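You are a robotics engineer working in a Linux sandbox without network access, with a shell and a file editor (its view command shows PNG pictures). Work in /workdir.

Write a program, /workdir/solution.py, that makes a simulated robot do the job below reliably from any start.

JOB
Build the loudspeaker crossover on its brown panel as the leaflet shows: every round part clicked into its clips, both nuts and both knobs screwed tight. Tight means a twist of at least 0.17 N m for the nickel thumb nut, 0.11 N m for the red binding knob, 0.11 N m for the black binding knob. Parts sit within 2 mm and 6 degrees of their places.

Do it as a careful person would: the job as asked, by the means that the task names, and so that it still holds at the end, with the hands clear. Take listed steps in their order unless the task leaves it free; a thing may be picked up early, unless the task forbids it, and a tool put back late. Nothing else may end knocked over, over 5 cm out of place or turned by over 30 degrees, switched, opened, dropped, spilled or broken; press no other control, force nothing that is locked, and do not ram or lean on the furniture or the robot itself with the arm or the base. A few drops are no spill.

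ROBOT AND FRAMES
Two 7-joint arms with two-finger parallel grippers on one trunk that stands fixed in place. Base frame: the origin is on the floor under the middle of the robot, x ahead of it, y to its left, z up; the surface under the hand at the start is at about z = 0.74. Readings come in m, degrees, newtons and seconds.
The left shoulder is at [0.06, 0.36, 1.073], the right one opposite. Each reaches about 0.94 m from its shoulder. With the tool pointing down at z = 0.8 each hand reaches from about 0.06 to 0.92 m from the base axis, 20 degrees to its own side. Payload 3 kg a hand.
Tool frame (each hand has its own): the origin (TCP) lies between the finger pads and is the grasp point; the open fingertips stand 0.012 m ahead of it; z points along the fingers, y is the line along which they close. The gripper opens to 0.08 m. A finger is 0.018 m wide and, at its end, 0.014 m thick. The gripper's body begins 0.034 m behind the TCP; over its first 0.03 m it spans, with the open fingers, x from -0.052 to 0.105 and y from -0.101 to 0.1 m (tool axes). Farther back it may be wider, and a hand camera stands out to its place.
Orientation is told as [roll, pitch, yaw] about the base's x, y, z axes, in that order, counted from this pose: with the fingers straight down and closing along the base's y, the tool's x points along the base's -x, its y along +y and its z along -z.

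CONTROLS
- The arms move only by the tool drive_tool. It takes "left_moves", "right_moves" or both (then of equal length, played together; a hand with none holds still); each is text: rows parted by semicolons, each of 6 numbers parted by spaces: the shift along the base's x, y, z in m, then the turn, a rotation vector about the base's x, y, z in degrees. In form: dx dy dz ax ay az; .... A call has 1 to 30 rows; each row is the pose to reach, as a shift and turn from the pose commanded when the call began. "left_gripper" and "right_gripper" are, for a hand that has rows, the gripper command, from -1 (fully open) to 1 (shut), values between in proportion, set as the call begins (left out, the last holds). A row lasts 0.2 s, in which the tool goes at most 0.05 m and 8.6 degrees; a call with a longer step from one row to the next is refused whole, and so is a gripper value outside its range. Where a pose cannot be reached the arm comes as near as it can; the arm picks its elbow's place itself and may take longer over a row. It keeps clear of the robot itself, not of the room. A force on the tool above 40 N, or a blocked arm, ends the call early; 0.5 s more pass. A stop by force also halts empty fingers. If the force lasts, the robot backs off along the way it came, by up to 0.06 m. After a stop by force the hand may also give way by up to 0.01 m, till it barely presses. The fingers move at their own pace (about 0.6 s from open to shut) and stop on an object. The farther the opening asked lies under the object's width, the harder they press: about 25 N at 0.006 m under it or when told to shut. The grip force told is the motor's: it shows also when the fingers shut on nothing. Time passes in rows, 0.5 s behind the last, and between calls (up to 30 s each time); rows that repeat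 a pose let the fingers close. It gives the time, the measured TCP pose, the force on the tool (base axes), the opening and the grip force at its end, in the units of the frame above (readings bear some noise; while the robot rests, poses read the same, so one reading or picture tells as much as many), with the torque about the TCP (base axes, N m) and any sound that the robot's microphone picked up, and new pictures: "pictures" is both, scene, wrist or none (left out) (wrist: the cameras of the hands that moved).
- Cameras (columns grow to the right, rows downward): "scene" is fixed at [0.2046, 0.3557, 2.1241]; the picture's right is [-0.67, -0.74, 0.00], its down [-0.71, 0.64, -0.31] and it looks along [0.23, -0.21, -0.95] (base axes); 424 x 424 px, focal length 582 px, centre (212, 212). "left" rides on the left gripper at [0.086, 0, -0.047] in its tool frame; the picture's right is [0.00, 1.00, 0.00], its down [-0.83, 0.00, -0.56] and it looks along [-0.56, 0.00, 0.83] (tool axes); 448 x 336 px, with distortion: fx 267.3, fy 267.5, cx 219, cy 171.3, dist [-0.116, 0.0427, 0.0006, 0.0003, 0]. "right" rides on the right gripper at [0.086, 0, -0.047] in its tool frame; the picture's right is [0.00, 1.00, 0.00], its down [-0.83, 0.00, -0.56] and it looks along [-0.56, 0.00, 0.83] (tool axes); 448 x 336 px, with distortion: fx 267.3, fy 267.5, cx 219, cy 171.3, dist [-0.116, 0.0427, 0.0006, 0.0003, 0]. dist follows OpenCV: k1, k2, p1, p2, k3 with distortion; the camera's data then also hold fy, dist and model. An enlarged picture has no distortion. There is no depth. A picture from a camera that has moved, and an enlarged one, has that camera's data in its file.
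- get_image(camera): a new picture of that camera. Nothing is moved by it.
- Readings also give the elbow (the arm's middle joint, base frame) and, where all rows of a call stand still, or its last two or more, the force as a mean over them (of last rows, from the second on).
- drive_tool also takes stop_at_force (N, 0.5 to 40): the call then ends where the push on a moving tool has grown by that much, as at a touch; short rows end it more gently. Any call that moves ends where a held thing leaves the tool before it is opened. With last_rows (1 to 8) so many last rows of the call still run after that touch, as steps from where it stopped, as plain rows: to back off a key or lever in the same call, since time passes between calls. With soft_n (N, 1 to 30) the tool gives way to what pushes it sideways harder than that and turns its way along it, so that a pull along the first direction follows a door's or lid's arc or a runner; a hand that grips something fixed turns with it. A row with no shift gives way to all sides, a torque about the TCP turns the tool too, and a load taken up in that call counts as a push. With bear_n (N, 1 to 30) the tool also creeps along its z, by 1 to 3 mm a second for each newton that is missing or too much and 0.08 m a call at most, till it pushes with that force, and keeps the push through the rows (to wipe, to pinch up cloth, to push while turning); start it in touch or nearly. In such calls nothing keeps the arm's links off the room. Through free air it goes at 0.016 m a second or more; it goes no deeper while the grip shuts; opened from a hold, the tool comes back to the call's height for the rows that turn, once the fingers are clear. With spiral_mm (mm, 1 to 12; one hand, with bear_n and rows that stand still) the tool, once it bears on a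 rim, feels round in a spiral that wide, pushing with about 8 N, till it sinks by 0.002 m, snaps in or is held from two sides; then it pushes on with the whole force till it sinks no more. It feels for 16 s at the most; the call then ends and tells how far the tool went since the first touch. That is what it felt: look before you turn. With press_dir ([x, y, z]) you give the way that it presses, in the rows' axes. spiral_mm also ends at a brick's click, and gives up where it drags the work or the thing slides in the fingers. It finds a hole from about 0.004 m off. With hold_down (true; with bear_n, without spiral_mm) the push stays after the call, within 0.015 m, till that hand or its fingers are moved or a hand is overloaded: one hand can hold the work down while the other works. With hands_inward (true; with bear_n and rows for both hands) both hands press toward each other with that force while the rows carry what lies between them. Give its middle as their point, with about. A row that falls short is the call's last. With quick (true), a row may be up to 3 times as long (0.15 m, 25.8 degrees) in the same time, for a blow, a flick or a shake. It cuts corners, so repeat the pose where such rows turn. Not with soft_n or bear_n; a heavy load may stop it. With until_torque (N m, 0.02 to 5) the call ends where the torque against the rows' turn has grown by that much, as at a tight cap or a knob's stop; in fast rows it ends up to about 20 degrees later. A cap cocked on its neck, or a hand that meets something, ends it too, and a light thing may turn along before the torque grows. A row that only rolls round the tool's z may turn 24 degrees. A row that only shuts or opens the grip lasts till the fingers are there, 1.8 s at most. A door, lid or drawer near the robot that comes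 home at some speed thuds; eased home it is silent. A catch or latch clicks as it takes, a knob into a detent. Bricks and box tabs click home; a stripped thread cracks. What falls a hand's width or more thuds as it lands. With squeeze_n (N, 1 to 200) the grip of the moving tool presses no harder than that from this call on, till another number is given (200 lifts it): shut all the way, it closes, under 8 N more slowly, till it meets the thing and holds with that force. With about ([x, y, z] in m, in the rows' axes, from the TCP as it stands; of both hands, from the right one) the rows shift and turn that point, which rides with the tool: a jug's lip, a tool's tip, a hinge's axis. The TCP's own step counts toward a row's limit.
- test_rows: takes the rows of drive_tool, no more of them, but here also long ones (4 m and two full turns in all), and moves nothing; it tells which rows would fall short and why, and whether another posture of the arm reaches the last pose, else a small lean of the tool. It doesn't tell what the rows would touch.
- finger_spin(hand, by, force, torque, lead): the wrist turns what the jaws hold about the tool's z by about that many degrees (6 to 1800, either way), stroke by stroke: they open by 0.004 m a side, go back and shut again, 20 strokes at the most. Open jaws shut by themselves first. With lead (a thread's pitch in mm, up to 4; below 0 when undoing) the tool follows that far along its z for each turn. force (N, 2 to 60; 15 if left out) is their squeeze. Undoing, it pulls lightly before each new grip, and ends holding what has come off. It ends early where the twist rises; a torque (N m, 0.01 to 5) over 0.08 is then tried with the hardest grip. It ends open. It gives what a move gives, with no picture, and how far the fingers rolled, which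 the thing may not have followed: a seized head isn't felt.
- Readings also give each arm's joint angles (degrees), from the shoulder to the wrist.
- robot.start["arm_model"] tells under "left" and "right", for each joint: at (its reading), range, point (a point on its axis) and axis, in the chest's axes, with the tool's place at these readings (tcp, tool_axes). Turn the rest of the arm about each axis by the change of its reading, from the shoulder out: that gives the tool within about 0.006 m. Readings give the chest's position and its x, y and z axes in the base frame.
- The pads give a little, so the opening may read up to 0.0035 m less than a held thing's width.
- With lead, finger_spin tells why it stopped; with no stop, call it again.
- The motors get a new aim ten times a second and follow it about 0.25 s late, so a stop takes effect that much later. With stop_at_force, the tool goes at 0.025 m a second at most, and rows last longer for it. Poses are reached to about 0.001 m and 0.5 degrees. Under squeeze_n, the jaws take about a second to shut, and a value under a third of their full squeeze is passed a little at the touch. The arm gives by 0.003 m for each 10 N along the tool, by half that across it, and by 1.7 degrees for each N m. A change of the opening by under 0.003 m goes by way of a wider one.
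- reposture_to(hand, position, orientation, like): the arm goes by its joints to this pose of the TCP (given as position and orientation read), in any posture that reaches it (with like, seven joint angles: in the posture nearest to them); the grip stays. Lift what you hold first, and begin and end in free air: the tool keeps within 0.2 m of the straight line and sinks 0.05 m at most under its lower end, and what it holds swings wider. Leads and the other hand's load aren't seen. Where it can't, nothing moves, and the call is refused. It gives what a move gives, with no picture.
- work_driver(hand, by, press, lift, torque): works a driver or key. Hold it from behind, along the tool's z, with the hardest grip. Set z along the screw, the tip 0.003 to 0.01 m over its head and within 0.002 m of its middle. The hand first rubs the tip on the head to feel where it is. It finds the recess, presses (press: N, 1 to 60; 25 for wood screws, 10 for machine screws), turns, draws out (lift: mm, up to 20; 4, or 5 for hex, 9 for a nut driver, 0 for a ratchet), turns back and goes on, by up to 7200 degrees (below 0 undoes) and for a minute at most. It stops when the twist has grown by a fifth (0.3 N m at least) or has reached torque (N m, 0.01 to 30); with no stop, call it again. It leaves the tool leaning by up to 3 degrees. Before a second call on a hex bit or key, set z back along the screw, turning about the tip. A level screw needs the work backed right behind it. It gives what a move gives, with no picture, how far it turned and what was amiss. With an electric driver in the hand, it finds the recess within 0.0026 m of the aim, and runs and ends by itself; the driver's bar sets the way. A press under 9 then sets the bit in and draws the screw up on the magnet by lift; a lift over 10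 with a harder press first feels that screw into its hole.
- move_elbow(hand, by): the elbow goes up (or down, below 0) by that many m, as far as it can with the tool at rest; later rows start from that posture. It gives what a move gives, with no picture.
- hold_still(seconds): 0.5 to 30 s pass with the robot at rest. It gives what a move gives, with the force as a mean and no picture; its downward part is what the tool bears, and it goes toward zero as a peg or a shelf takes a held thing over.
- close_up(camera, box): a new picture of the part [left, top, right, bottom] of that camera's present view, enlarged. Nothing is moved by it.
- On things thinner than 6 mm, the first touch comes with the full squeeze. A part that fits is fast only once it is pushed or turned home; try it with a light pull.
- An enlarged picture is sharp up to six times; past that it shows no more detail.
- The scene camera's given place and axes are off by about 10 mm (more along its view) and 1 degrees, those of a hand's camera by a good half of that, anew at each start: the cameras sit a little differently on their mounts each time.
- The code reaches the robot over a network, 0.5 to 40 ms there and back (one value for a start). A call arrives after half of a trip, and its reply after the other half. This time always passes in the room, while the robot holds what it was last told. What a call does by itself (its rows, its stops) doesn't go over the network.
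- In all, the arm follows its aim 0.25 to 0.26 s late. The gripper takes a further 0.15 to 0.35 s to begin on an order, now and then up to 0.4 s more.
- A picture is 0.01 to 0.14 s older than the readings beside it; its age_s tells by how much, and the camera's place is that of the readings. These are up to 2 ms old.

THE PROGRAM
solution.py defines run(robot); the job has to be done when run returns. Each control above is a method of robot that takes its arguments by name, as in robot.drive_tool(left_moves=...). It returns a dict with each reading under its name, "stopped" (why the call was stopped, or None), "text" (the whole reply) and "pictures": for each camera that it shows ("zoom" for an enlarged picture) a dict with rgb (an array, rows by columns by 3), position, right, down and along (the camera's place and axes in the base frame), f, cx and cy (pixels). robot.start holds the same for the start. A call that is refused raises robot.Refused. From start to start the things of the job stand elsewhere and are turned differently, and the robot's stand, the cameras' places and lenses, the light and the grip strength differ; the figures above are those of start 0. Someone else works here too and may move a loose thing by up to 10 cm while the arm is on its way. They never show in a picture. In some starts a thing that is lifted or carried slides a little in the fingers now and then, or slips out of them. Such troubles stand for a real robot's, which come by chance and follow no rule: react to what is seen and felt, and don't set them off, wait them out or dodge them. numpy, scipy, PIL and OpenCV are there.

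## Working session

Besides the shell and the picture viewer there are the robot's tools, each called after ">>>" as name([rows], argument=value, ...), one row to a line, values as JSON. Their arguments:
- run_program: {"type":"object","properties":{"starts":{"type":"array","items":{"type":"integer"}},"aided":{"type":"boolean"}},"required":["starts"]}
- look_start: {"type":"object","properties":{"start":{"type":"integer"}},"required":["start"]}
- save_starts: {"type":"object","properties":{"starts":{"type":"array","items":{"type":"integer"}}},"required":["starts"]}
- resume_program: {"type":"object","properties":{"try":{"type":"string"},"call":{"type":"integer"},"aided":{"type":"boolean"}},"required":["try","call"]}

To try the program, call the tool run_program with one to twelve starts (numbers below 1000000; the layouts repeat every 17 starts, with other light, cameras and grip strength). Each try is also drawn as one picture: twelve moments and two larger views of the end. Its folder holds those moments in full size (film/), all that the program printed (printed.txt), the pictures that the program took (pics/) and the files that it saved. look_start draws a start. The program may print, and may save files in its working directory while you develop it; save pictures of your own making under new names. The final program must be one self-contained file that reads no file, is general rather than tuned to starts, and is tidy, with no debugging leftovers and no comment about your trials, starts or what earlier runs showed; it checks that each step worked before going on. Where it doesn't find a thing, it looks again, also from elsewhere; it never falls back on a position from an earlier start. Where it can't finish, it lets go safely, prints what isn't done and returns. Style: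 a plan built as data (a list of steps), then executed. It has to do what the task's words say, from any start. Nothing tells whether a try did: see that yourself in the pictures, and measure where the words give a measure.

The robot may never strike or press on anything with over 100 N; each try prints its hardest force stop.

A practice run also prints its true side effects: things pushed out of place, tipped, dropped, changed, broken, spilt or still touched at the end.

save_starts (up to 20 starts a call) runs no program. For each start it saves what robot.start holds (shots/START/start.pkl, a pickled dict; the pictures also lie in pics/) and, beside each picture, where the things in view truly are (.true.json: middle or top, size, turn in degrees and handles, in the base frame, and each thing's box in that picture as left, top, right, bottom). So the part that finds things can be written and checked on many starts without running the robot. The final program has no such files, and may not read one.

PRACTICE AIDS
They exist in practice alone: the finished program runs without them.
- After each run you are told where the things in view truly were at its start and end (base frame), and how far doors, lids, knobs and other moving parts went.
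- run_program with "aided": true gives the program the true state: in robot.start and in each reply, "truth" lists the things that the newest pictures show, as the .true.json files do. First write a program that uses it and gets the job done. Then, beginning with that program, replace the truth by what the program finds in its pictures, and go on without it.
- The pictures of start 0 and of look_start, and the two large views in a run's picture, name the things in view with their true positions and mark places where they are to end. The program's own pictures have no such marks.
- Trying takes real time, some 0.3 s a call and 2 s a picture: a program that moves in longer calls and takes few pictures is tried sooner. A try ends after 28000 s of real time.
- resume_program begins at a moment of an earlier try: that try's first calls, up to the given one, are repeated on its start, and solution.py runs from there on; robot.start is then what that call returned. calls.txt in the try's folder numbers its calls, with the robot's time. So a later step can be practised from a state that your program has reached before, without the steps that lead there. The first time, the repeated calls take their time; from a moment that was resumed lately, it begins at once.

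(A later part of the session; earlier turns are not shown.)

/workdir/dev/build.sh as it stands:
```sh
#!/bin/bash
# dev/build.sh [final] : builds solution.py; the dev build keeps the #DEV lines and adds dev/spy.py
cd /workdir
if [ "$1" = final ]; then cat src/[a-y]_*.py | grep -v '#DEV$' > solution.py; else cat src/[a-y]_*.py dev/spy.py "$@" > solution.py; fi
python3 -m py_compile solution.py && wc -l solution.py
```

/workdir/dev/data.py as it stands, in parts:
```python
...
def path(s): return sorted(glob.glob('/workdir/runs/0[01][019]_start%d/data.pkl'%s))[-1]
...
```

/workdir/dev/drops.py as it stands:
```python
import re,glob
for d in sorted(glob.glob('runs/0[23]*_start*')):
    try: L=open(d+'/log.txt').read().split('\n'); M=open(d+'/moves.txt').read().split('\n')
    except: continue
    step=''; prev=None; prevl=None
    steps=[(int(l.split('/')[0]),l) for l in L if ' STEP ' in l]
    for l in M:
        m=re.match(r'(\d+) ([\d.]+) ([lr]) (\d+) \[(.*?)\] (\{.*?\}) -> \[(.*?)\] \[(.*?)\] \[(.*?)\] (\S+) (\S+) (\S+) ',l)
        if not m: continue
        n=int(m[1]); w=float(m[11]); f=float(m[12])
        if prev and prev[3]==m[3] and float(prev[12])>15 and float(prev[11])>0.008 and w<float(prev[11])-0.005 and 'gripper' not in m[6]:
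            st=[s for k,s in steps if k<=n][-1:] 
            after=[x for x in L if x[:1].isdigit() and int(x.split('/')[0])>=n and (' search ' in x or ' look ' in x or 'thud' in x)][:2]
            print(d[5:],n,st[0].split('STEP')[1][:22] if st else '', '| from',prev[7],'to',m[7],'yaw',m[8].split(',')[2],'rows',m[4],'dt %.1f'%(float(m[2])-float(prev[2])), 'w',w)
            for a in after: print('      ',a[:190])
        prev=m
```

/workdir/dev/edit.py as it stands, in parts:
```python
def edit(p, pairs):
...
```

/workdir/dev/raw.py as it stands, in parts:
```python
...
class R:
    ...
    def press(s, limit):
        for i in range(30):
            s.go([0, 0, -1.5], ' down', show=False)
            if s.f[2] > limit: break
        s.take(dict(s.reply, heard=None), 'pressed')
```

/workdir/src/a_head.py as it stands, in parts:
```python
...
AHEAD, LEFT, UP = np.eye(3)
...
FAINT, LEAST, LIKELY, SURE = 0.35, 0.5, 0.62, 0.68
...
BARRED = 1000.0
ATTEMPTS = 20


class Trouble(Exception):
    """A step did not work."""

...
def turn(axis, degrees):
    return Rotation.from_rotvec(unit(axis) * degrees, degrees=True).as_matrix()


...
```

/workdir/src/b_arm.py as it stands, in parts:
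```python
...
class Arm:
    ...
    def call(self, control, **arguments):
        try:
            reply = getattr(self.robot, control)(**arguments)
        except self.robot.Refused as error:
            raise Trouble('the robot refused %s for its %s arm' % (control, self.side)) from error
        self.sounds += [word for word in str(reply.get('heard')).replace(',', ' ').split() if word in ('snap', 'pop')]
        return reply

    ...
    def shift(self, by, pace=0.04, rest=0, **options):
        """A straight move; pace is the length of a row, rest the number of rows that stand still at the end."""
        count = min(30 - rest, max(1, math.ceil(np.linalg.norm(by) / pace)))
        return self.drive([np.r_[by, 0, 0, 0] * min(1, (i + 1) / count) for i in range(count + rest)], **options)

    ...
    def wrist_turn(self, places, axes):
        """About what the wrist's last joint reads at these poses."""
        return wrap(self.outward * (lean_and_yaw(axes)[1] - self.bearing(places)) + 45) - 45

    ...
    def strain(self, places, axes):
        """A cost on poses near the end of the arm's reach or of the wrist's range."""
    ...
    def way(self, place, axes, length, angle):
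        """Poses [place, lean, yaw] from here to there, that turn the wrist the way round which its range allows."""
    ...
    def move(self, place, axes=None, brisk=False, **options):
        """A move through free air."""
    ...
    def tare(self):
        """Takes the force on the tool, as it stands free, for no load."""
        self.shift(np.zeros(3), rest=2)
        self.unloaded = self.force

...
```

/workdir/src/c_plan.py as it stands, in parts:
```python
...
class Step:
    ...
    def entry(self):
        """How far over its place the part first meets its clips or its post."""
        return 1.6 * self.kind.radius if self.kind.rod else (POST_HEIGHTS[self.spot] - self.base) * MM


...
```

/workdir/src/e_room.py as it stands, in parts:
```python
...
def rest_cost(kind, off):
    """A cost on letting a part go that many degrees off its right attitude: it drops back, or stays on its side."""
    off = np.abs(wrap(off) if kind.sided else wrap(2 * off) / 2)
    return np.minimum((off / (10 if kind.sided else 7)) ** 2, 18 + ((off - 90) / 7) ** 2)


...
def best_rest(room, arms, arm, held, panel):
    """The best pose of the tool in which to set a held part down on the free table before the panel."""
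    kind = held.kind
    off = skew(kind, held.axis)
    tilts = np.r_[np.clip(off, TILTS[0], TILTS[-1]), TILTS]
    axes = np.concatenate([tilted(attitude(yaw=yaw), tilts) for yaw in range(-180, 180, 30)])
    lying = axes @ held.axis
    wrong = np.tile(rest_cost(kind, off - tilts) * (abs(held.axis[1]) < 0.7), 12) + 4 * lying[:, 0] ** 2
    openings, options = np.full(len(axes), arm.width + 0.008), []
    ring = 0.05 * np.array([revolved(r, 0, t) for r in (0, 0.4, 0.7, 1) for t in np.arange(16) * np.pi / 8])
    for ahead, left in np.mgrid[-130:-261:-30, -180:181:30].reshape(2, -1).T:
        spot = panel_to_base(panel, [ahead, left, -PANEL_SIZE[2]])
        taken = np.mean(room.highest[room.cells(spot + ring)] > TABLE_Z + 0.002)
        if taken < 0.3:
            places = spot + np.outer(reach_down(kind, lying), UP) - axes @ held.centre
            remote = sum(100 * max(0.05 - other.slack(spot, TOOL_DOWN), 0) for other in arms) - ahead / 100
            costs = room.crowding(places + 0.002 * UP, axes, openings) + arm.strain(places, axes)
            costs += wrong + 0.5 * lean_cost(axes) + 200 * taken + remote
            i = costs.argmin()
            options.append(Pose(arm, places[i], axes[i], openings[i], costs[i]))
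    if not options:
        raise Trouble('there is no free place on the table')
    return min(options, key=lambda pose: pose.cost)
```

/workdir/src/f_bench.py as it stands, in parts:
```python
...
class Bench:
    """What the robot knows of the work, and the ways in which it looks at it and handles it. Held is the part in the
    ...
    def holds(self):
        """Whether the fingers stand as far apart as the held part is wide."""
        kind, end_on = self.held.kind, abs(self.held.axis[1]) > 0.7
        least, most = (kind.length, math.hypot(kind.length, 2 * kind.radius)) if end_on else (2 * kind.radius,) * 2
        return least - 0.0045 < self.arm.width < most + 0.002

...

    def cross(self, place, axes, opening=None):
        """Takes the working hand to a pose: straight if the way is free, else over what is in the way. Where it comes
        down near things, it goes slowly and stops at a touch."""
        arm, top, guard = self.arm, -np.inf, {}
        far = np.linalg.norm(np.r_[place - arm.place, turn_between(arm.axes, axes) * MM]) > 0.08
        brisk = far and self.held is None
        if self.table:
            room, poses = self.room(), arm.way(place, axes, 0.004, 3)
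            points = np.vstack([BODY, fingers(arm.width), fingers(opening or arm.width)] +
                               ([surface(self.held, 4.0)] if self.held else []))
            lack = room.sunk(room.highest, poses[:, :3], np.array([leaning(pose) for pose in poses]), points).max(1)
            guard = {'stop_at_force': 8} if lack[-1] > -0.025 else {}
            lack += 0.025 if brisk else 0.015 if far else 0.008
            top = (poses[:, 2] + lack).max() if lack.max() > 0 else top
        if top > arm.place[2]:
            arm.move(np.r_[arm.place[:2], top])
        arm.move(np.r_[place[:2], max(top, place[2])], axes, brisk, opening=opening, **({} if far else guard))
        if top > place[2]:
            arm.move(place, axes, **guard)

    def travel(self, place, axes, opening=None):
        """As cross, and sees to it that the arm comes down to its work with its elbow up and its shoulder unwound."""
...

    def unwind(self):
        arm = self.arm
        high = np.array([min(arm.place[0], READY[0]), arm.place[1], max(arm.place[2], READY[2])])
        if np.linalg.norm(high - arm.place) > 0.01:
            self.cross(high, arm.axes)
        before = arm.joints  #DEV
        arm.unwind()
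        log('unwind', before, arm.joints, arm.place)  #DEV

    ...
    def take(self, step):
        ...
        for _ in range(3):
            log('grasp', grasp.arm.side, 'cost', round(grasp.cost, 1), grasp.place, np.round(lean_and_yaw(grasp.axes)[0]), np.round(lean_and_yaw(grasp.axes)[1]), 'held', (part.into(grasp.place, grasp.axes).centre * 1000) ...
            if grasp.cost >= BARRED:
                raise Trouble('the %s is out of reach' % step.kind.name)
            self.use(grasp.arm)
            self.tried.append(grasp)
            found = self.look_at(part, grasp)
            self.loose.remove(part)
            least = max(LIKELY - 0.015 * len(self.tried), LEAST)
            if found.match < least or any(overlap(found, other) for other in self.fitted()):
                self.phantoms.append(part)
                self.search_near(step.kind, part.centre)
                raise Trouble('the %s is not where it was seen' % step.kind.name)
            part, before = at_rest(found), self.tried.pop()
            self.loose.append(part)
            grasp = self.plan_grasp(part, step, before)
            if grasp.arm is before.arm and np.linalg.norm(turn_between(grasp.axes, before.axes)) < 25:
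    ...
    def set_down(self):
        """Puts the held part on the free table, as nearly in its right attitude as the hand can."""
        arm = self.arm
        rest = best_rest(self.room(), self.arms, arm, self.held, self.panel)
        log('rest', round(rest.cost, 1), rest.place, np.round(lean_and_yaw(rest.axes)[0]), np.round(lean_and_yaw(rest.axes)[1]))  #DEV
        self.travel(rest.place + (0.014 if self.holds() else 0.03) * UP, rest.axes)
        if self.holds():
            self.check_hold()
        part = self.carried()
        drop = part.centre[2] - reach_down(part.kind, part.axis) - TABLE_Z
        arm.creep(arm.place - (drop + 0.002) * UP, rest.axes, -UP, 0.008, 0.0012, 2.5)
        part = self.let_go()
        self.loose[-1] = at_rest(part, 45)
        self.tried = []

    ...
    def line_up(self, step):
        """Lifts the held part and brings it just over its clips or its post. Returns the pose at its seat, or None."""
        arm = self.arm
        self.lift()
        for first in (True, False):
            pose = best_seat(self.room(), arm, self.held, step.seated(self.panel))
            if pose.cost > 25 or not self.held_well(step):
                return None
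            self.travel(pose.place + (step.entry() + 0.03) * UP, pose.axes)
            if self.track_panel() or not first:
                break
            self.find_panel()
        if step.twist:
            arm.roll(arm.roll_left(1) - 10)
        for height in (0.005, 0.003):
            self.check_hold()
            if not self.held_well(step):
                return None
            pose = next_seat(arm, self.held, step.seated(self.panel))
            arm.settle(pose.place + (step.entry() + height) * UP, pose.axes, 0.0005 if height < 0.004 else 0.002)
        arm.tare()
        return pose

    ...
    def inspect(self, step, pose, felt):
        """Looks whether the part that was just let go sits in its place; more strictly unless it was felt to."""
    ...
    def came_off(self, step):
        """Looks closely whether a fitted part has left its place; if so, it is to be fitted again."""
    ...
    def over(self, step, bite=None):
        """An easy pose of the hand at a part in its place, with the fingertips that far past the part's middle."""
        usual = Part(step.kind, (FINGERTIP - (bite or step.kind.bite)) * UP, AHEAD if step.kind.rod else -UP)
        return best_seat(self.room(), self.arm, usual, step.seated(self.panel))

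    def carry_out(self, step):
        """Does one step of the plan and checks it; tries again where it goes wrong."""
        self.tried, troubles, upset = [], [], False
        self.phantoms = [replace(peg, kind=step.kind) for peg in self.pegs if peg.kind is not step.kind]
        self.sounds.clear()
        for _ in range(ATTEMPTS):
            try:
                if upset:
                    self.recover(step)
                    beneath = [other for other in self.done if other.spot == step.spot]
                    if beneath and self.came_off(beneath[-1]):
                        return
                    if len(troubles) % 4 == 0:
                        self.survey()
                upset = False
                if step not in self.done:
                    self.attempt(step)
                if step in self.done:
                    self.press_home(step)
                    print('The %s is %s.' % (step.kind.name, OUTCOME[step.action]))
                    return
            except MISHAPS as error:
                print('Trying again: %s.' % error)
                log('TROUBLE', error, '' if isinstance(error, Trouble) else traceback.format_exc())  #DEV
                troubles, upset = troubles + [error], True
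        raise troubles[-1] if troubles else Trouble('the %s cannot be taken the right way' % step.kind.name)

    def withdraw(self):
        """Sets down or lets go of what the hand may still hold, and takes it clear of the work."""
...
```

```bash
cd /workdir; for s in 111 113 114 115 116 118 119; do echo == $s; grep -E "heard:" runs/033_start$s/log.txt | awk '{print $1, $NF}' | tr '\n' ' '; echo; grep -c "inspect.*True" runs/033_start$s/log.txt; grep -E " review " runs/033_start$s/log.txt | awk '{print $(NF-1)":"$NF}' | tr '\n' ' '; echo; grep -E "came off|press home|Traceback" runs/033_start$s/log.txt | cut -c1-150; grep tighten runs/033_start$s/log.txt | awk '{print $3,$4,$5,$6,$7}' | tr '\n' ';'; echo; done; grep -A12 "343/284 TROUBLE" runs/033_start115/log.txt | cut -c1-200
```

```text
== 111
274/204 snap 326/256 snap 408/340 snap 461/389 snap 544/478 snap 622/563 snap 685/629 snap 
17
3:0.68 3:0.63 3:0.62 3:0.61 3:0.59 3:0.66 3:0.62 2:0.63 2:0.63 1:0.8 1:0.84 
2.0 16 True -0.08 35.3;2.0 11 True -0.05 35.5;2.0 27 True -0.06 35.1;2.0 35 True -0.01 34.8;
== 113
272/200 snap 335/263 snap 415/348 snap 473/404 snap 532/460 snap 614/546 snap 673/606 snap 
17
3:0.68 3:0.59 3:0.53 3:0.6 3:0.59 3:0.65 3:0.6 3:0.6 3:0.58 1:0.81 2:0.65 
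2.0 4 True -0.12 36.3;2.0 16 True -0.1 36.9;2.0 -15 True -0.12 37.1;2.0 17 True 0.01 36.6;
== 114
279/219 snap 329/266 snap 384/319 snap 441/373 snap 495/423 snap 548/474 snap 603/528 snap 
17
3:0.66 3:0.56 3:0.54 3:0.57 3:0.54 3:0.64 3:0.59 2:0.62 2:0.64 1:0.83 1:0.88 
2.0 8 True -0.2 37.7;2.0 6 True 0.0 37.8;2.0 -24 True 0.0 38.0;2.0 -22 True -0.12 37.9;
== 115
259/198 snap 308/247 snap 511/430 snap 602/521 snap 657/572 snap 734/652 snap 793/712 snap 
17
3:0.69 3:0.61 3:0.55 3:0.63 3:0.61 3:0.67 3:0.63 3:0.62 3:0.62 2:0.78 3:0.74 
2.0 -79 False -0.01 22.9;1.15 -19 True -0.04 23.1;2.0 18 True -0.03 23.6;2.0 -78 False 0.01 23.0;1.15 -2 True 0.0 23.1;2.0 84 False 0.17 23.4;1.15 28 False 0.05 23.4;2.0 84 False 0.05 22.7;1.15 13 True -0.04 23.3;
== 116
279/219 snap 334/275 snap 412/353 snap 519/460 snap 575/514 snap 697/641 snap 702/648 pop 720/665 snap 767/714 snap 
17
3:0.69 3:0.59 3:0.57 3:0.6 3:0.59 3:0.65 3:0.61 1:0.68 1:0.74 1:0.87 1:0.88 
723/669 press home iron-cored coil 0.6 [ 0.1  0.2 -0.3] [-0.12  1.61 15.03] ['snap', 'pop', 'snap']
2.0 82 False 0.15 27.1;1.15 10 True -0.11 27.0;2.0 45 True -0.1 26.9;2.0 -78 False 0.07 26.5;1.15 0 True 0.04 27.0;2.0 85 False 0.07 27.2;1.15 19 True -0.11 27.3;
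== 118
280/211 snap 331/260 snap 383/310 snap 465/396 snap 549/484 snap 602/536 snap 688/625 snap 1003/989 pop 1069/1093 snap 
17
3:0.67 3:0.6 3:0.55 3:0.56 3:0.55 3:0.64 3:0.61 3:0.63 3:0.61 1:0.84 1:0.84 
1061/1082 press home yellow film capacitor 0.6 [-0.3  0.5 -0.8] [-0.85  0.59 14.97] ['pop']
1072/1097 press home iron-cored coil 0.6 [ 0.5  0.3 -0.5] [-2.54 -2.85 14.67] ['pop', 'snap']
2.0 13 True -0.03 32.5;2.0 17 True -0.09 32.4;2.0 80 False 0.15 31.5;1.15 8 True -0.1 32.3;2.0 78 False 0.09 31.2;1.15 3 True -0.1 32.1;
== 119
276/210 snap 328/260 snap 383/312 snap 437/365 snap 518/452 snap 578/507 snap 631/557 snap 
17
3:0.69 3:0.61 3:0.55 3:0.6 3:0.58 3:0.65 3:0.6 1:0.71 1:0.72 1:0.84 1:0.86 
2.0 47 True -0.08 24.6;2.0 78 False 0.06 24.3;1.15 11 True -0.16 25.6;2.0 80 False 0.17 24.7;1.15 11 True -0.05 24.8;2.0 80 False 0.23 24.9;1.15 17 True -0.05 24.9;
343/284 TROUBLE the left arm lost what it held 
364/297 search green power resistor [0.6182 0.0071 0.74  ] []
448/353 unwind [-80.5 -23.1  97.6 130.7  30.1  49.8  -2.3] [ 22.2   3.2  -4.2 132.4   0.6  44.4  17.5] [ 0.5497 -0.1999  0.9598]
479/370 tray 7916 [0.036 0.232] 0
479/370 found 15 of 15 [('green pow', np.float64(0.6))]
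479/370 grasp right cost 6.1 [0.6431 0.0588 0.7705] [ 0.  0. -0.] 100.0 held [-4.  -0.   9.5]
485/407 look green power resistor 0.72 moved [ 0.1 -0.1  0.1] [ 0.17 -0.99  0.  ] 
490/413 down False [ 0.7  0.3 -0.3] [0.  1.4 0.3]
494/417 hold 0.71 [-4.1 -0.1  9.7] skew -0.3 was [-4.7 -0.   9.7] w 0.0125 
501/420 track 87 [ 0.7 -0.3  0.  -1.9] 
502/420 hold 0.77 [-4.1  0.1  9.4] skew -0.4 was [-4.1 -0.1  9.7] w 0.0125 
505/423 hold 0.32 [-0.4  1.1 13. ] skew 8.9 was [-4.1  0.1  9.4] w 0.0 
506/424    stop: stopped in row 1 (right hand): the held thing left the tool; the commanded pose is now the measured one
```

```bash
cd /workdir; awk '$1>=996 && $1<=1006' runs/033_start118/moves.txt | cut -c1-300; awk -F/ '$1>=940 && $1<=1060' runs/033_start118/log.txt | cut -c1-160 | head -40; awk '$1>=575 && $1<=612' runs/033_start118/moves.txt | cut -c1-200 | tail -22
```

```text
996 979.9 r 4 [0.     0.     0.0006 0.     0.     0.    ] {} -> [0.6154, -0.0705, 0.7836] [0.4, 0.5, -82.1] [3.5, 1.6, 0.2] -0.05 0.0166 32.2 [74.5, 56.2, -51.1, 105.0, 58.9, 49.4, 75.3] [0.1979, -0.096, 1.2051] None []
997 981.2 r 4 [0.     0.     0.0006 0.     0.     0.    ] {} -> [0.6154, -0.0705, 0.7836] [0.4, 0.5, -82.1] [3.4, 1.9, 0.0] -0.01 0.0166 32.2 [74.4, 56.2, -51.1, 104.9, 58.9, 49.4, 75.3] [0.1979, -0.096, 1.2051] None []
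998 982.5 r 4 [0.     0.     0.0006 0.     0.     0.    ] {} -> [0.615, -0.0707, 0.7836] [0.3, 0.5, -82.1] [2.7, 2.2, -2.4] -0.02 0.0166 31.5 [74.5, 56.2, -51.2, 105.0, 58.8, 49.5, 75.3] [0.1979, -0.096, 1.2051] None []
999 983.3 r 1 [-0.     -0.     -0.0012  0.      0.      0.    ] {} -> [0.615, -0.0707, 0.7836] [0.3, 0.5, -82.2] [-0.6, -0.7, 0.6] -0.02 0.0166 32.0 [74.4, 56.2, -51.1, 104.9, 58.8, 49.5, 75.4] [0.1982, -0.098, 1.2081] None []
1000 984.2 r 1 [0. 0. 0. 0. 0. 0.] {'right_gripper': 0.35} -> [0.615, -0.0707, 0.7835] [0.3, 0.5, -82.2] [-0.3, -0.3, -0.1] 0.0 0.0264 0.1 [74.4, 56.2, -51.1, 105.0, 58.8, 49.5, 75.4] [0.1982, -0.098, 1.2081] None []
1001 987.5 r 13 [  0.    0.   -0.    0.    0.  270.4] {} -> [0.6153, -0.0709, 0.7841] [0.1, 0.5, -171.8] [-0.1, -0.6, 0.1] 0.01 0.0264 0.1 [35.5, 38.7, -7.9, 109.1, 8.8, 32.4, -166.3] [0.2779, -0.2199, 1.2701] None []
1002 988.2 r 1 [ 0.      0.0006 -0.0051  0.      0.5091  0.    ] {} -> [0.6151, -0.0699, 0.7782] [0.3, 0.0, -171.9] [0.8, -0.3, 0.5] 0.0 0.0264 0.1 [35.5, 39.6, -7.8, 108.3, 8.8, 32.8, -166.1] [0.2828, -0.2161, 1.2645] None []
1003 989.3 r 1 [0. 0. 0. 0. 0. 0.] {'squeeze_n': 30, 'right_gripper': 1.0} -> [0.6152, -0.0706, 0.7779] [0.3, 0.0, -171.9] [0.2, -1.2, -0.1] 0.01 0.0168 31.8 [35.4, 39.6, -7.8, 108.3, 8.7, 32.8, -166.1] [0.2828, -0.2161, 1.2645] None ['heard: pop']
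1004 992.5 r 13 [   0.        0.       -0.0008    0.        0.     -271.1   ] {'until_torque': 0.1} -> [0.6149, -0.0707, 0.7772] [0.3, 0.1, -83.2] [1.8, -1.9, -0.3] -0.01 0.0168 32.1 [74.7, 57.4, -51.3, 104.5, 59.6, 49.6, 76.4] [0.1984, -0.0917, 1.2003] None []
1005 993.6 r 1 [0. 0. 0. 0. 0. 0.] {'right_gripper': 0.35} -> [0.6148, -0.0702, 0.7773] [0.3, 0.1, -83.2] [0.2, 0.0, -0.3] 0.02 0.0254 0.0 [74.6, 57.4, -51.2, 104.5, 59.5, 49.6, 76.4] [0.1984, -0.0917, 1.2003] None []
1006 996.7 r 13 [  0.    0.   -0.    0.    0.  271.4] {} -> [0.615, -0.0699, 0.7773] [0.4, 0.0, -171.2] [-1.5, 0.2, -0.2] 0.0 0.0254 0.1 [36.3, 39.7, -8.6, 108.3, 9.4, 32.7, -167.1] [0.2816, -0.2139, 1.2677] None []
941/922 elbow [0.2637, -0.2324, 1.2961] [36.4, 33.2, -12.8, 113.8, 12.2, 34.4, -153.8] None
948/929 look black binding knob 0.75 moved [-0.2 -0.2 -0.1] [0.02 0.   1.  ] 
952/929 track 68 [-0.4 -0.3  0.  -1.6] 
952/929 inspect [ 0.4  0.3 -0.1] 1.0 True
952/929 STEP red binding knob (56, -60)
952/929 grasp right cost 4.1 [ 0.7706 -0.255   0.7564] [-1. -1.  0.] 51.0 held [-0.  0.  7.]
959/939 look red binding knob 0.76 moved [ 0.  -0.2 -0. ] [0.   0.01 1.  ] 
965/947 down False [ 0.1  0.1 -0.3] [-0.2 -0.2 -0.9]
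969/951 hold 0.67 [ 0.1 -0.1  7.3] skew -0.4 was [-0.1 -0.   7.3] w 0.0166 
976/955 track 106 [ 0.3  0.2  0.  -0.3] 
979/959 hold 0.63 [ 0.4 -0.1  7.1] skew -0.0 was [ 0.1 -0.1  7.3] w 0.0166 
982/961 hold 0.63 [ 0.5 -0.2  7.2] skew 0.2 was [ 0.4 -0.1  7.1] w 0.0166 
993/974 start [0.4 0.2 6.2] [-2.26 -1.36  6.56] 
994/978 first stroke -243 False [0.3 0.1 5.4] [-1.8 -1.2  7.4] 
1003/989    drive_tool ['heard: pop'] pop
1004/992 stroke 242 False [ 1.8 -1.9 -0.3] 0.0168 None
1009/1002 stroke 245 False [-0.9 -2.  -0.3] 0.0163 None
1013/1010 stroke 245 False [-2.1  2.1 -0.8] 0.0163 None
1017/1019 stroke 246 False [-1.3  0.6  0.2] 0.0166 None
1022/1028 stroke 246 False [-4.2 -2.   0. ] 0.0168 None
1026/1038 stroke 247 False [-0.1 -1.1 -1. ] 0.0166 None
1030/1046 stroke 236 True [-1.4  0.  -0.2] 0.0165 
1034/1055 tighten 2.0 17 True -0.09 32.4 
1037/1058 elbow [0.2595, -0.2082, 1.2814] [42.2, 36.1, -15.0, 109.6, 14.9, 35.9, -151.2] None
1044/1063 look red binding knob 0.69 moved [-0.5 -0.8  0.6] [-0.    0.01  1.  ] 
1048/1063 track 85 [-0.2  0.   0.  -3.2] 
1048/1063 inspect [-0.1 -0.6  0.6] 0.8 True
578 513.1 l 3 [-0.0004  0.001   0.012   0.      0.      0.    ] {'stop_at_force': 10} -> [0.6803, 0.3577, 0.7729] [-9.8, -0.3, 19.0] [0.0, -0.5, -2.2] -0.01 0.0229 32.3 [4.0, 38.8, -4.3, 111.2, 25.1, 
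581 515.2 l 2 [ 0.      0.      0.0484  0.     -0.     -0.    ] {} -> [0.6796, 0.3576, 0.8202] [-9.7, -0.2, 19.0] [0.2, -0.8, -2.1] 0.01 0.0229 31.9 [5.1, 32.7, -6.0, 113.1, 23.1, 32.9, -0.1] [0.3029,
582 518.6 l 14 [  -0.1817   -0.2857    0.0094    9.0655   -6.8031 -108.7563] {} -> [0.4987, 0.0714, 0.8302] [-0.4, -0.5, -90.1] [-1.0, -0.7, -1.3] -0.03 0.0229 32.2 [19.5, 21.0, 12.9, 132.1, -8.5, 27.
589 521.4 l 3 [-0.0008  0.     -0.0257 -0.     -0.3998 -0.    ] {} -> [0.4981, 0.0711, 0.8052] [0.0, -0.3, -90.5] [0.7, 0.8, -0.9] 0.02 0.0229 31.6 [20.7, 24.5, 11.4, 131.7, -10.9, 24.5, -49.5] [0.246
592 523.2 l 1 [-0.      0.0006 -0.0026 -0.4382  0.      0.3584] {} -> [0.4977, 0.0725, 0.8029] [0.3, -0.7, -90.0] [0.1, 0.0, -1.4] 0.0 0.0229 31.7 [20.5, 24.6, 11.4, 132.2, -10.7, 23.4, -49.2] [0.2464
593 524.0 l 1 [ 0.     -0.0008 -0.     -0.      0.     -0.    ] {} -> [0.498, 0.0714, 0.802] [0.3, -0.7, -90.0] [0.2, -0.3, -0.9] -0.03 0.0229 31.7 [20.7, 24.9, 11.3, 131.9, -10.8, 23.4, -49.1] [0.245
594 525.1 l 3 [0. 0. 0. 0. 0. 0.] {} -> [0.498, 0.0714, 0.8022] [0.3, -0.7, -90.0] [-0.9, 0.3, -1.1] 0.01 0.0229 32.1 [20.6, 24.9, 11.3, 132.0, -10.8, 23.4, -49.1] [0.2451, 0.2717, 1.3243] None []
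595 526.4 l 4 [ 0.     0.    -0.003 -0.     0.    -0.   ] {} -> [0.498, 0.0716, 0.7994] [0.3, -0.7, -90.0] [-0.1, -1.1, -1.2] -0.01 0.0229 32.1 [20.7, 25.2, 11.2, 131.9, -10.9, 23.1, -49.0] [0.2505, 0
596 527.7 l 4 [ 0.     0.    -0.003 -0.     0.    -0.   ] {} -> [0.4982, 0.0714, 0.7966] [0.3, -0.7, -90.0] [0.5, 0.9, -0.7] 0.01 0.0229 32.4 [20.9, 25.7, 11.1, 131.8, -11.1, 22.8, -48.9] [0.2534, 0.2
597 529.0 l 4 [-0.     0.    -0.003 -0.     0.    -0.   ] {} -> [0.4973, 0.0711, 0.7935] [0.3, -0.7, -90.0] [-0.3, 0.8, -1.9] 0.0 0.0229 31.8 [21.0, 26.1, 10.9, 131.7, -11.3, 22.4, -48.7] [0.2533, 0.2
598 530.4 l 4 [ 0.0006  0.0005 -0.003  -0.      0.     -0.    ] {} -> [0.4984, 0.0717, 0.7904] [0.3, -0.7, -90.0] [-0.2, 0.2, -0.8] -0.02 0.0229 31.7 [21.0, 26.6, 10.7, 131.5, -11.5, 22.1, -48.7] [0.2
599 531.7 l 4 [-0.0003 -0.     -0.003  -0.      0.     -0.    ] {} -> [0.4981, 0.0721, 0.7871] [0.3, -0.8, -90.0] [0.1, -1.5, -1.6] 0.0 0.0229 31.6 [21.1, 27.0, 10.6, 131.6, -11.6, 21.6, -48.6] [0.254
600 533.0 l 4 [-0.     -0.0003 -0.003   0.      0.     -0.    ] {} -> [0.4982, 0.0713, 0.7841] [0.2, -0.7, -90.0] [-0.8, -0.8, -0.6] 0.01 0.0229 32.2 [21.3, 27.5, 10.4, 131.2, -11.8, 21.5, -48.4] [0.2
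601 534.3 l 4 [-0.      0.0003 -0.003  -0.      0.     -0.    ] {} -> [0.498, 0.0712, 0.7818] [0.3, -0.7, -90.0] [-0.2, -0.5, -0.5] -0.01 0.0229 32.4 [21.4, 27.9, 10.3, 131.2, -12.0, 21.2, -48.3] [0.2
602 535.6 l 4 [ 0.      0.0004 -0.003  -0.      0.     -0.    ] {} -> [0.4979, 0.0715, 0.7807] [0.3, -0.7, -90.0] [-0.7, -0.7, 2.5] 0.07 0.0229 32.4 [22.7, 28.0, 9.1, 131.2, -10.7, 20.9, -49.2] [0.259
603 537.0 l 4 [ 0.     0.    -0.003  0.     0.     0.   ] {} -> [0.4979, 0.0715, 0.7806] [0.3, -0.7, -90.0] [-2.7, 0.0, 11.9] -0.03 0.0229 31.6 [22.7, 28.0, 9.1, 131.2, -10.7, 20.9, -49.2] [0.2599, 0.
604 538.3 l 4 [ 0.     0.    -0.001  0.     0.     0.   ] {} -> [0.4979, 0.0715, 0.7806] [0.3, -0.7, -90.0] [-3.5, 0.1, 14.8] 0.06 0.0229 31.9 [22.7, 28.0, 9.1, 131.2, -10.7, 20.8, -49.1] [0.2599, 0.2
605 539.6 l 4 [-0.0005  0.0001  0.0045  0.      0.      0.    ] {} -> [0.4979, 0.0715, 0.7806] [0.3, -0.7, -90.0] [0.7, -2.9, 2.8] 0.03 0.0229 32.2 [22.7, 27.9, 9.2, 131.3, -10.8, 20.8, -49.1] [0.2599
606 541.6 l 1 [0. 0. 0. 0. 0. 0.] {'left_gripper': 0.24} -> [0.4979, 0.0715, 0.7806] [0.3, -0.7, -90.0] [-1.0, 0.0, 0.2] -0.01 0.0299 0.0 [22.7, 27.9, 9.2, 131.2, -10.8, 20.8, -49.1] [0.2599, 0.2633, 
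607 542.7 l 3 [-0.0002  0.0004  0.035   0.      0.      0.    ] {} -> [0.4967, 0.0731, 0.8132] [0.3, -0.7, -90.0] [-0.8, -0.4, -1.4] 0.01 0.0299 0.1 [21.2, 22.9, 10.9, 132.8, -9.2, 24.4, -50.3] [0.238
608 543.7 l 2 [-0.0437 -0.0004  0.0343 -0.0379  0.3    -0.1453] {'left_gripper': 0.25} -> [0.4537, 0.0734, 0.8474] [0.0, -1.0, -89.9] [0.7, 0.4, -0.8] -0.02 0.0299 0.1 [20.8, 13.8, 14.3, 140.4, -5.8, 
611 545.7 l 2 [ 0.0443 -0.001  -0.0249  0.2617 -0.1001 -0.2401] {'left_gripper': 0.25} -> [0.4977, 0.0718, 0.8237] [-0.3, -0.9, -90.5] [-0.7, -1.0, 0.9] 0.01 0.0299 0.0 [19.9, 21.8, 12.3, 132.4, -8.2,
```

```bash
cd /workdir; cp -r src /tmp/src_033; cat > /tmp/e1.py <<'E'
import sys; sys.path.insert(0,'dev')
from edit import edit
edit('src/f_bench.py', [
('''    def cross(self, place, axes, opening=None):
        """Takes the working hand to a pose: straight if the way is free, else over what is in the way. Where it comes
        down near things, it goes slowly and stops at a touch."""''',
'''    def cross(self, place, axes, opening=None, land=True):
        """Takes the working hand to a pose: straight if the way is free, else over what is in the way, and then down
        if it is to land. Where it comes down near things, it goes slowly and stops at a touch."""'''),
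('''        if top > place[2]:
            arm.move(place, axes, **guard)
''','''        if land and top > place[2]:
            arm.move(place, axes, **guard)
'''),
('''    def unwind(self):
        arm = self.arm
''','''    def carry(self, place, axes):
        """As travel, with a part in the hand. One that rolls is carried pointing ahead, so that it does not roll off
        the table's near edge should it fall."""
        arm, (ahead, left, _) = self.arm, axes @ self.held.axis
        stops = np.array([0.75 * arm.place + 0.25 * place, place])
        ways = np.array([turn(UP, half - math.degrees(math.atan2(left, ahead))) @ axes for half in (0, 180)])
        wrist = arm.wrist_turn(place, ways)
        costs = np.abs(wrist - arm.joints[6]) + np.abs(wrist - arm.wrist_turn(place, axes))
        costs = costs / 90 + sum(arm.strain(np.array([stop, stop]), ways) for stop in stops)
        log('carry', costs, wrist, arm.joints[6], arm.wrist_turn(place, axes))  #DEV
        if self.held.kind.rod and costs.min() < BARRED:
            for stop in stops:
                self.cross(stop, ways[costs.argmin()], land=False)
        self.travel(place, axes)

    def unwind(self):
        arm = self.arm
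'''),
("self.travel(rest.place + (0.014 if self.holds() else 0.03) * UP, rest.axes)","self.carry(rest.place + (0.014 if self.holds() else 0.03) * UP, rest.axes)"),
("            self.travel(pose.place + (step.entry() + 0.03) * UP, pose.axes)","            self.carry(pose.place + (step.entry() + 0.03) * UP, pose.axes)"),
("            least = max(LIKELY - 0.015 * len(self.tried), LEAST)","            least = LIKELY if 'thud' in self.sounds else max(LIKELY - 0.015 * len(self.tried), LEAST)"),
('''                troubles, upset = troubles + [error], True
''','''                troubles, upset = troubles + [error], True
                if 'thud' in self.sounds and len(troubles) > 3 and not self.held:
                    raise Trouble('something was heard to fall, and the %s is not to be found' % step.kind.name)
'''),
])
edit('src/b_arm.py', [
("        self.sounds += [word for word in str(reply.get('heard')).replace(',', ' ').split() if word in ('snap', 'pop')]",
 "        self.sounds += [word for word in str(reply.get('heard')).replace(',', ' ').split() if word in SOUNDS]")])
edit('src/a_head.py', [("ATTEMPTS = 20\n","ATTEMPTS = 20\n\n# What is heard when a part clicks in, comes unclicked or falls far.\nSOUNDS = ('snap', 'pop', 'thud')\n")])
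edit('src/e_room.py', [
("    wrong = np.tile(rest_cost(kind, off - tilts) * (abs(held.axis[1]) < 0.7), 12) + 4 * lying[:, 0] ** 2",
 "    wrong = np.tile(rest_cost(kind, off - tilts) * (abs(held.axis[1]) < 0.7), 12)\n    wrong += 4 * (lying @ (LEFT if kind.rod else AHEAD)) ** 2")])
E
python3 /tmp/e1.py; grep -n "def press_home" -A16 src/f_bench.py
```

```text
484:    def press_home(self, step):
485-        """A round part can pop out of its catch and still lie in its place. While the sounds of this step tell of
486-        one, presses on them with the shut fingertips, the last fitted first."""
487-        arm, rods = self.arm, [other for other in reversed(self.done) if other.kind.rod]
488-        for force, other in itertools.product(CLIP_FORCES, rods):
489-            if self.sounds.count('snap') - self.sounds.count('pop') >= step.kind.rod:
490-                return
491-            print('A part has come unclicked; pressing on the %s.' % other.kind.name)
492-            pose = self.over(other, -other.kind.radius)
493-            self.travel(pose.place + 0.012 * UP, pose.axes, 0.0)
494-            arm.tare()
495-            arm.press(pose.place - 0.006 * UP, pose.axes, force)
496-            log('press home', other.kind.name, round(pose.cost, 1), ((arm.place - pose.place) * 1000).round(1), arm.force, self.sounds)  #DEV
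497-            arm.shift(0.04 * UP, pace=0.01)
498-
499-    def came_off(self, step):
500-        """Looks closely whether a fitted part has left its place; if so, it is to be fitted again."""
```

```bash
cd /workdir; cat > /tmp/e2.py <<'E'
import sys; sys.path.insert(0,'dev')
from edit import edit
edit('src/f_bench.py', [
(('    def press_home(self, step):','    def came_off(self, step):'),
'''    def all_clicked(self, step):
        """Whether a click was heard for the round part of this step, if it has one, and for each that popped out."""
        return self.sounds.count('snap') >= self.sounds.count('pop') + step.kind.rod

    def press_home(self, step):
        """A round part can pop out of its catch and still lie in its place. While the sounds of this step tell of
        one, presses on them with the shut fingertips, the last fitted first."""
        arm, rods = self.arm, [other for other in reversed(self.done) if other.kind.rod]
        for force, other in itertools.product(CLIP_FORCES, rods):
            if self.all_clicked(step):
                break
            print('A part has come unclicked; pressing on the %s.' % other.kind.name)
            pose = self.over(other, -other.kind.radius)
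            self.travel(pose.place + 0.012 * UP, pose.axes, 0.0)
            arm.tare()
            arm.press(pose.place - 0.006 * UP, pose.axes, force)
            log('press home', other.kind.name, round(pose.cost, 1), ((arm.place - pose.place) * 1000).round(1), arm.force, self.sounds)  #DEV
            arm.shift(0.04 * UP, pace=0.01)
        if not self.all_clicked(step):
            print('Not sure: one of the round parts may not be clicked in.')

''')])
E
cat dev/edit.py; python3 /tmp/e2.py; sed -n 480,512p src/f_bench.py; cat dev/sub.py; cat dev/pp.py
```

```text
def edit(p, pairs):
    s=open(p).read()
    for a,b in pairs:
        if isinstance(a,tuple):
            i=s.index(a[0]); j=s.index(a[1],i) if a[1] else len(s); s=s[:i]+b+s[j:]
        else:
            assert s.count(a)==1,(p,a,s.count(a)); s=s.replace(a,b)
    open(p,'w').write(s)
            return
        self.loose.append(found if found.match > LEAST else part)
        raise Trouble('the %s does not sit in its place' % step.kind.name)

    def all_clicked(self, step):
        """Whether a click was heard for the round part of this step, if it has one, and for each that popped out."""
        return self.sounds.count('snap') >= self.sounds.count('pop') + step.kind.rod

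    def press_home(self, step):
        """A round part can pop out of its catch and still lie in its place. While the sounds of this step tell of
        one, presses on them with the shut fingertips, the last fitted first."""
        arm, rods = self.arm, [other for other in reversed(self.done) if other.kind.rod]
        for force, other in itertools.product(CLIP_FORCES, rods):
            if self.all_clicked(step):
                break
            print('A part has come unclicked; pressing on the %s.' % other.kind.name)
            pose = self.over(other, -other.kind.radius)
            self.travel(pose.place + 0.012 * UP, pose.axes, 0.0)
            arm.tare()
            arm.press(pose.place - 0.006 * UP, pose.axes, force)
            log('press home', other.kind.name, round(pose.cost, 1), ((arm.place - pose.place) * 1000).round(1), arm.force, self.sounds)  #DEV
            arm.shift(0.04 * UP, pace=0.01)
        if not self.all_clicked(step):
            print('Not sure: one of the round parts may not be clicked in.')

    def came_off(self, step):
        """Looks closely whether a fitted part has left its place; if so, it is to be fitted again."""
        seat = step.seated(self.panel)
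        found = self.look_at(seat, self.over(step))
        log('came off?', found.match, (found.centre - seat.centre) * 1000)  #DEV
        gone = found.match < FAINT or found.match > LIKELY and np.linalg.norm(found.centre - seat.centre) > 0.008
        if gone:
            print('The %s has left its place.' % step.kind.name)
_co = Bench.carry_out
Bench.carry_out = lambda b, step: _co(b, step) if PLAN.index(step) in ONLY else None
ONLY = (0, 1, 2)
LIMIT = 700
# provokes pops, to try press_home: after each clip, pull the part till it pops and lower it again without a push
ONLY = [PLAN[i] for i in (0, 1, 3, 5, 6, 8)]
_gb = Bench.get_bearings
def gb(b):
    _gb(b); b.to_do = lambda: [s for s in ONLY if s not in b.done]
Bench.get_bearings = gb
_clip = Bench.clip
def clip(b, step, pose):
    r = _clip(b, step, pose); arm = b.arm; z = arm.place[2]
    if step.kind in (IRON_COIL, YELLOW_CAPACITOR, BLUE_CAPACITOR, FUSE, RESISTOR) and r:
        least = 0
        for i in range(14):
            arm.shift(0.0007 * UP, rest=2); least = min(least, arm.force[2] - arm.unloaded[2])
            if b.sounds[-1] == 'pop' or arm.place[2] > z + 0.002: break
        log('PROVOKED', step.kind.name, b.sounds, round(least, 1), round((arm.place[2] - z) * 1000, 1))
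        if b.sounds[-1] != 'pop': arm.shift((z - arm.place[2]) * UP, rest=2); arm.ease()
    return r
Bench.clip = clip
_slip = Bench.slip
def slip(b, step, pose):
    b.sounds.append('pop'); return _slip(b, step, pose)
Bench.slip = slip
_came = Bench.came_off
def review(b):
    for s in b.done[:]: _came(b, s)
Bench.review = review
```

```bash
cd /workdir; cat > dev/rods.py <<'E'
ONLY = PLAN[:7]
_gb = Bench.get_bearings
def gb(b):
    _gb(b); b.to_do = lambda: [s for s in ONLY if s not in b.done]
Bench.get_bearings = gb
Bench.review = lambda b: None
_print = print
def print(*a, **k):
    if k or 'in its clips' not in a[0]: _print(*a, **k)
E
dev/build.sh dev/rods.py
```

```text
2222 solution.py
```

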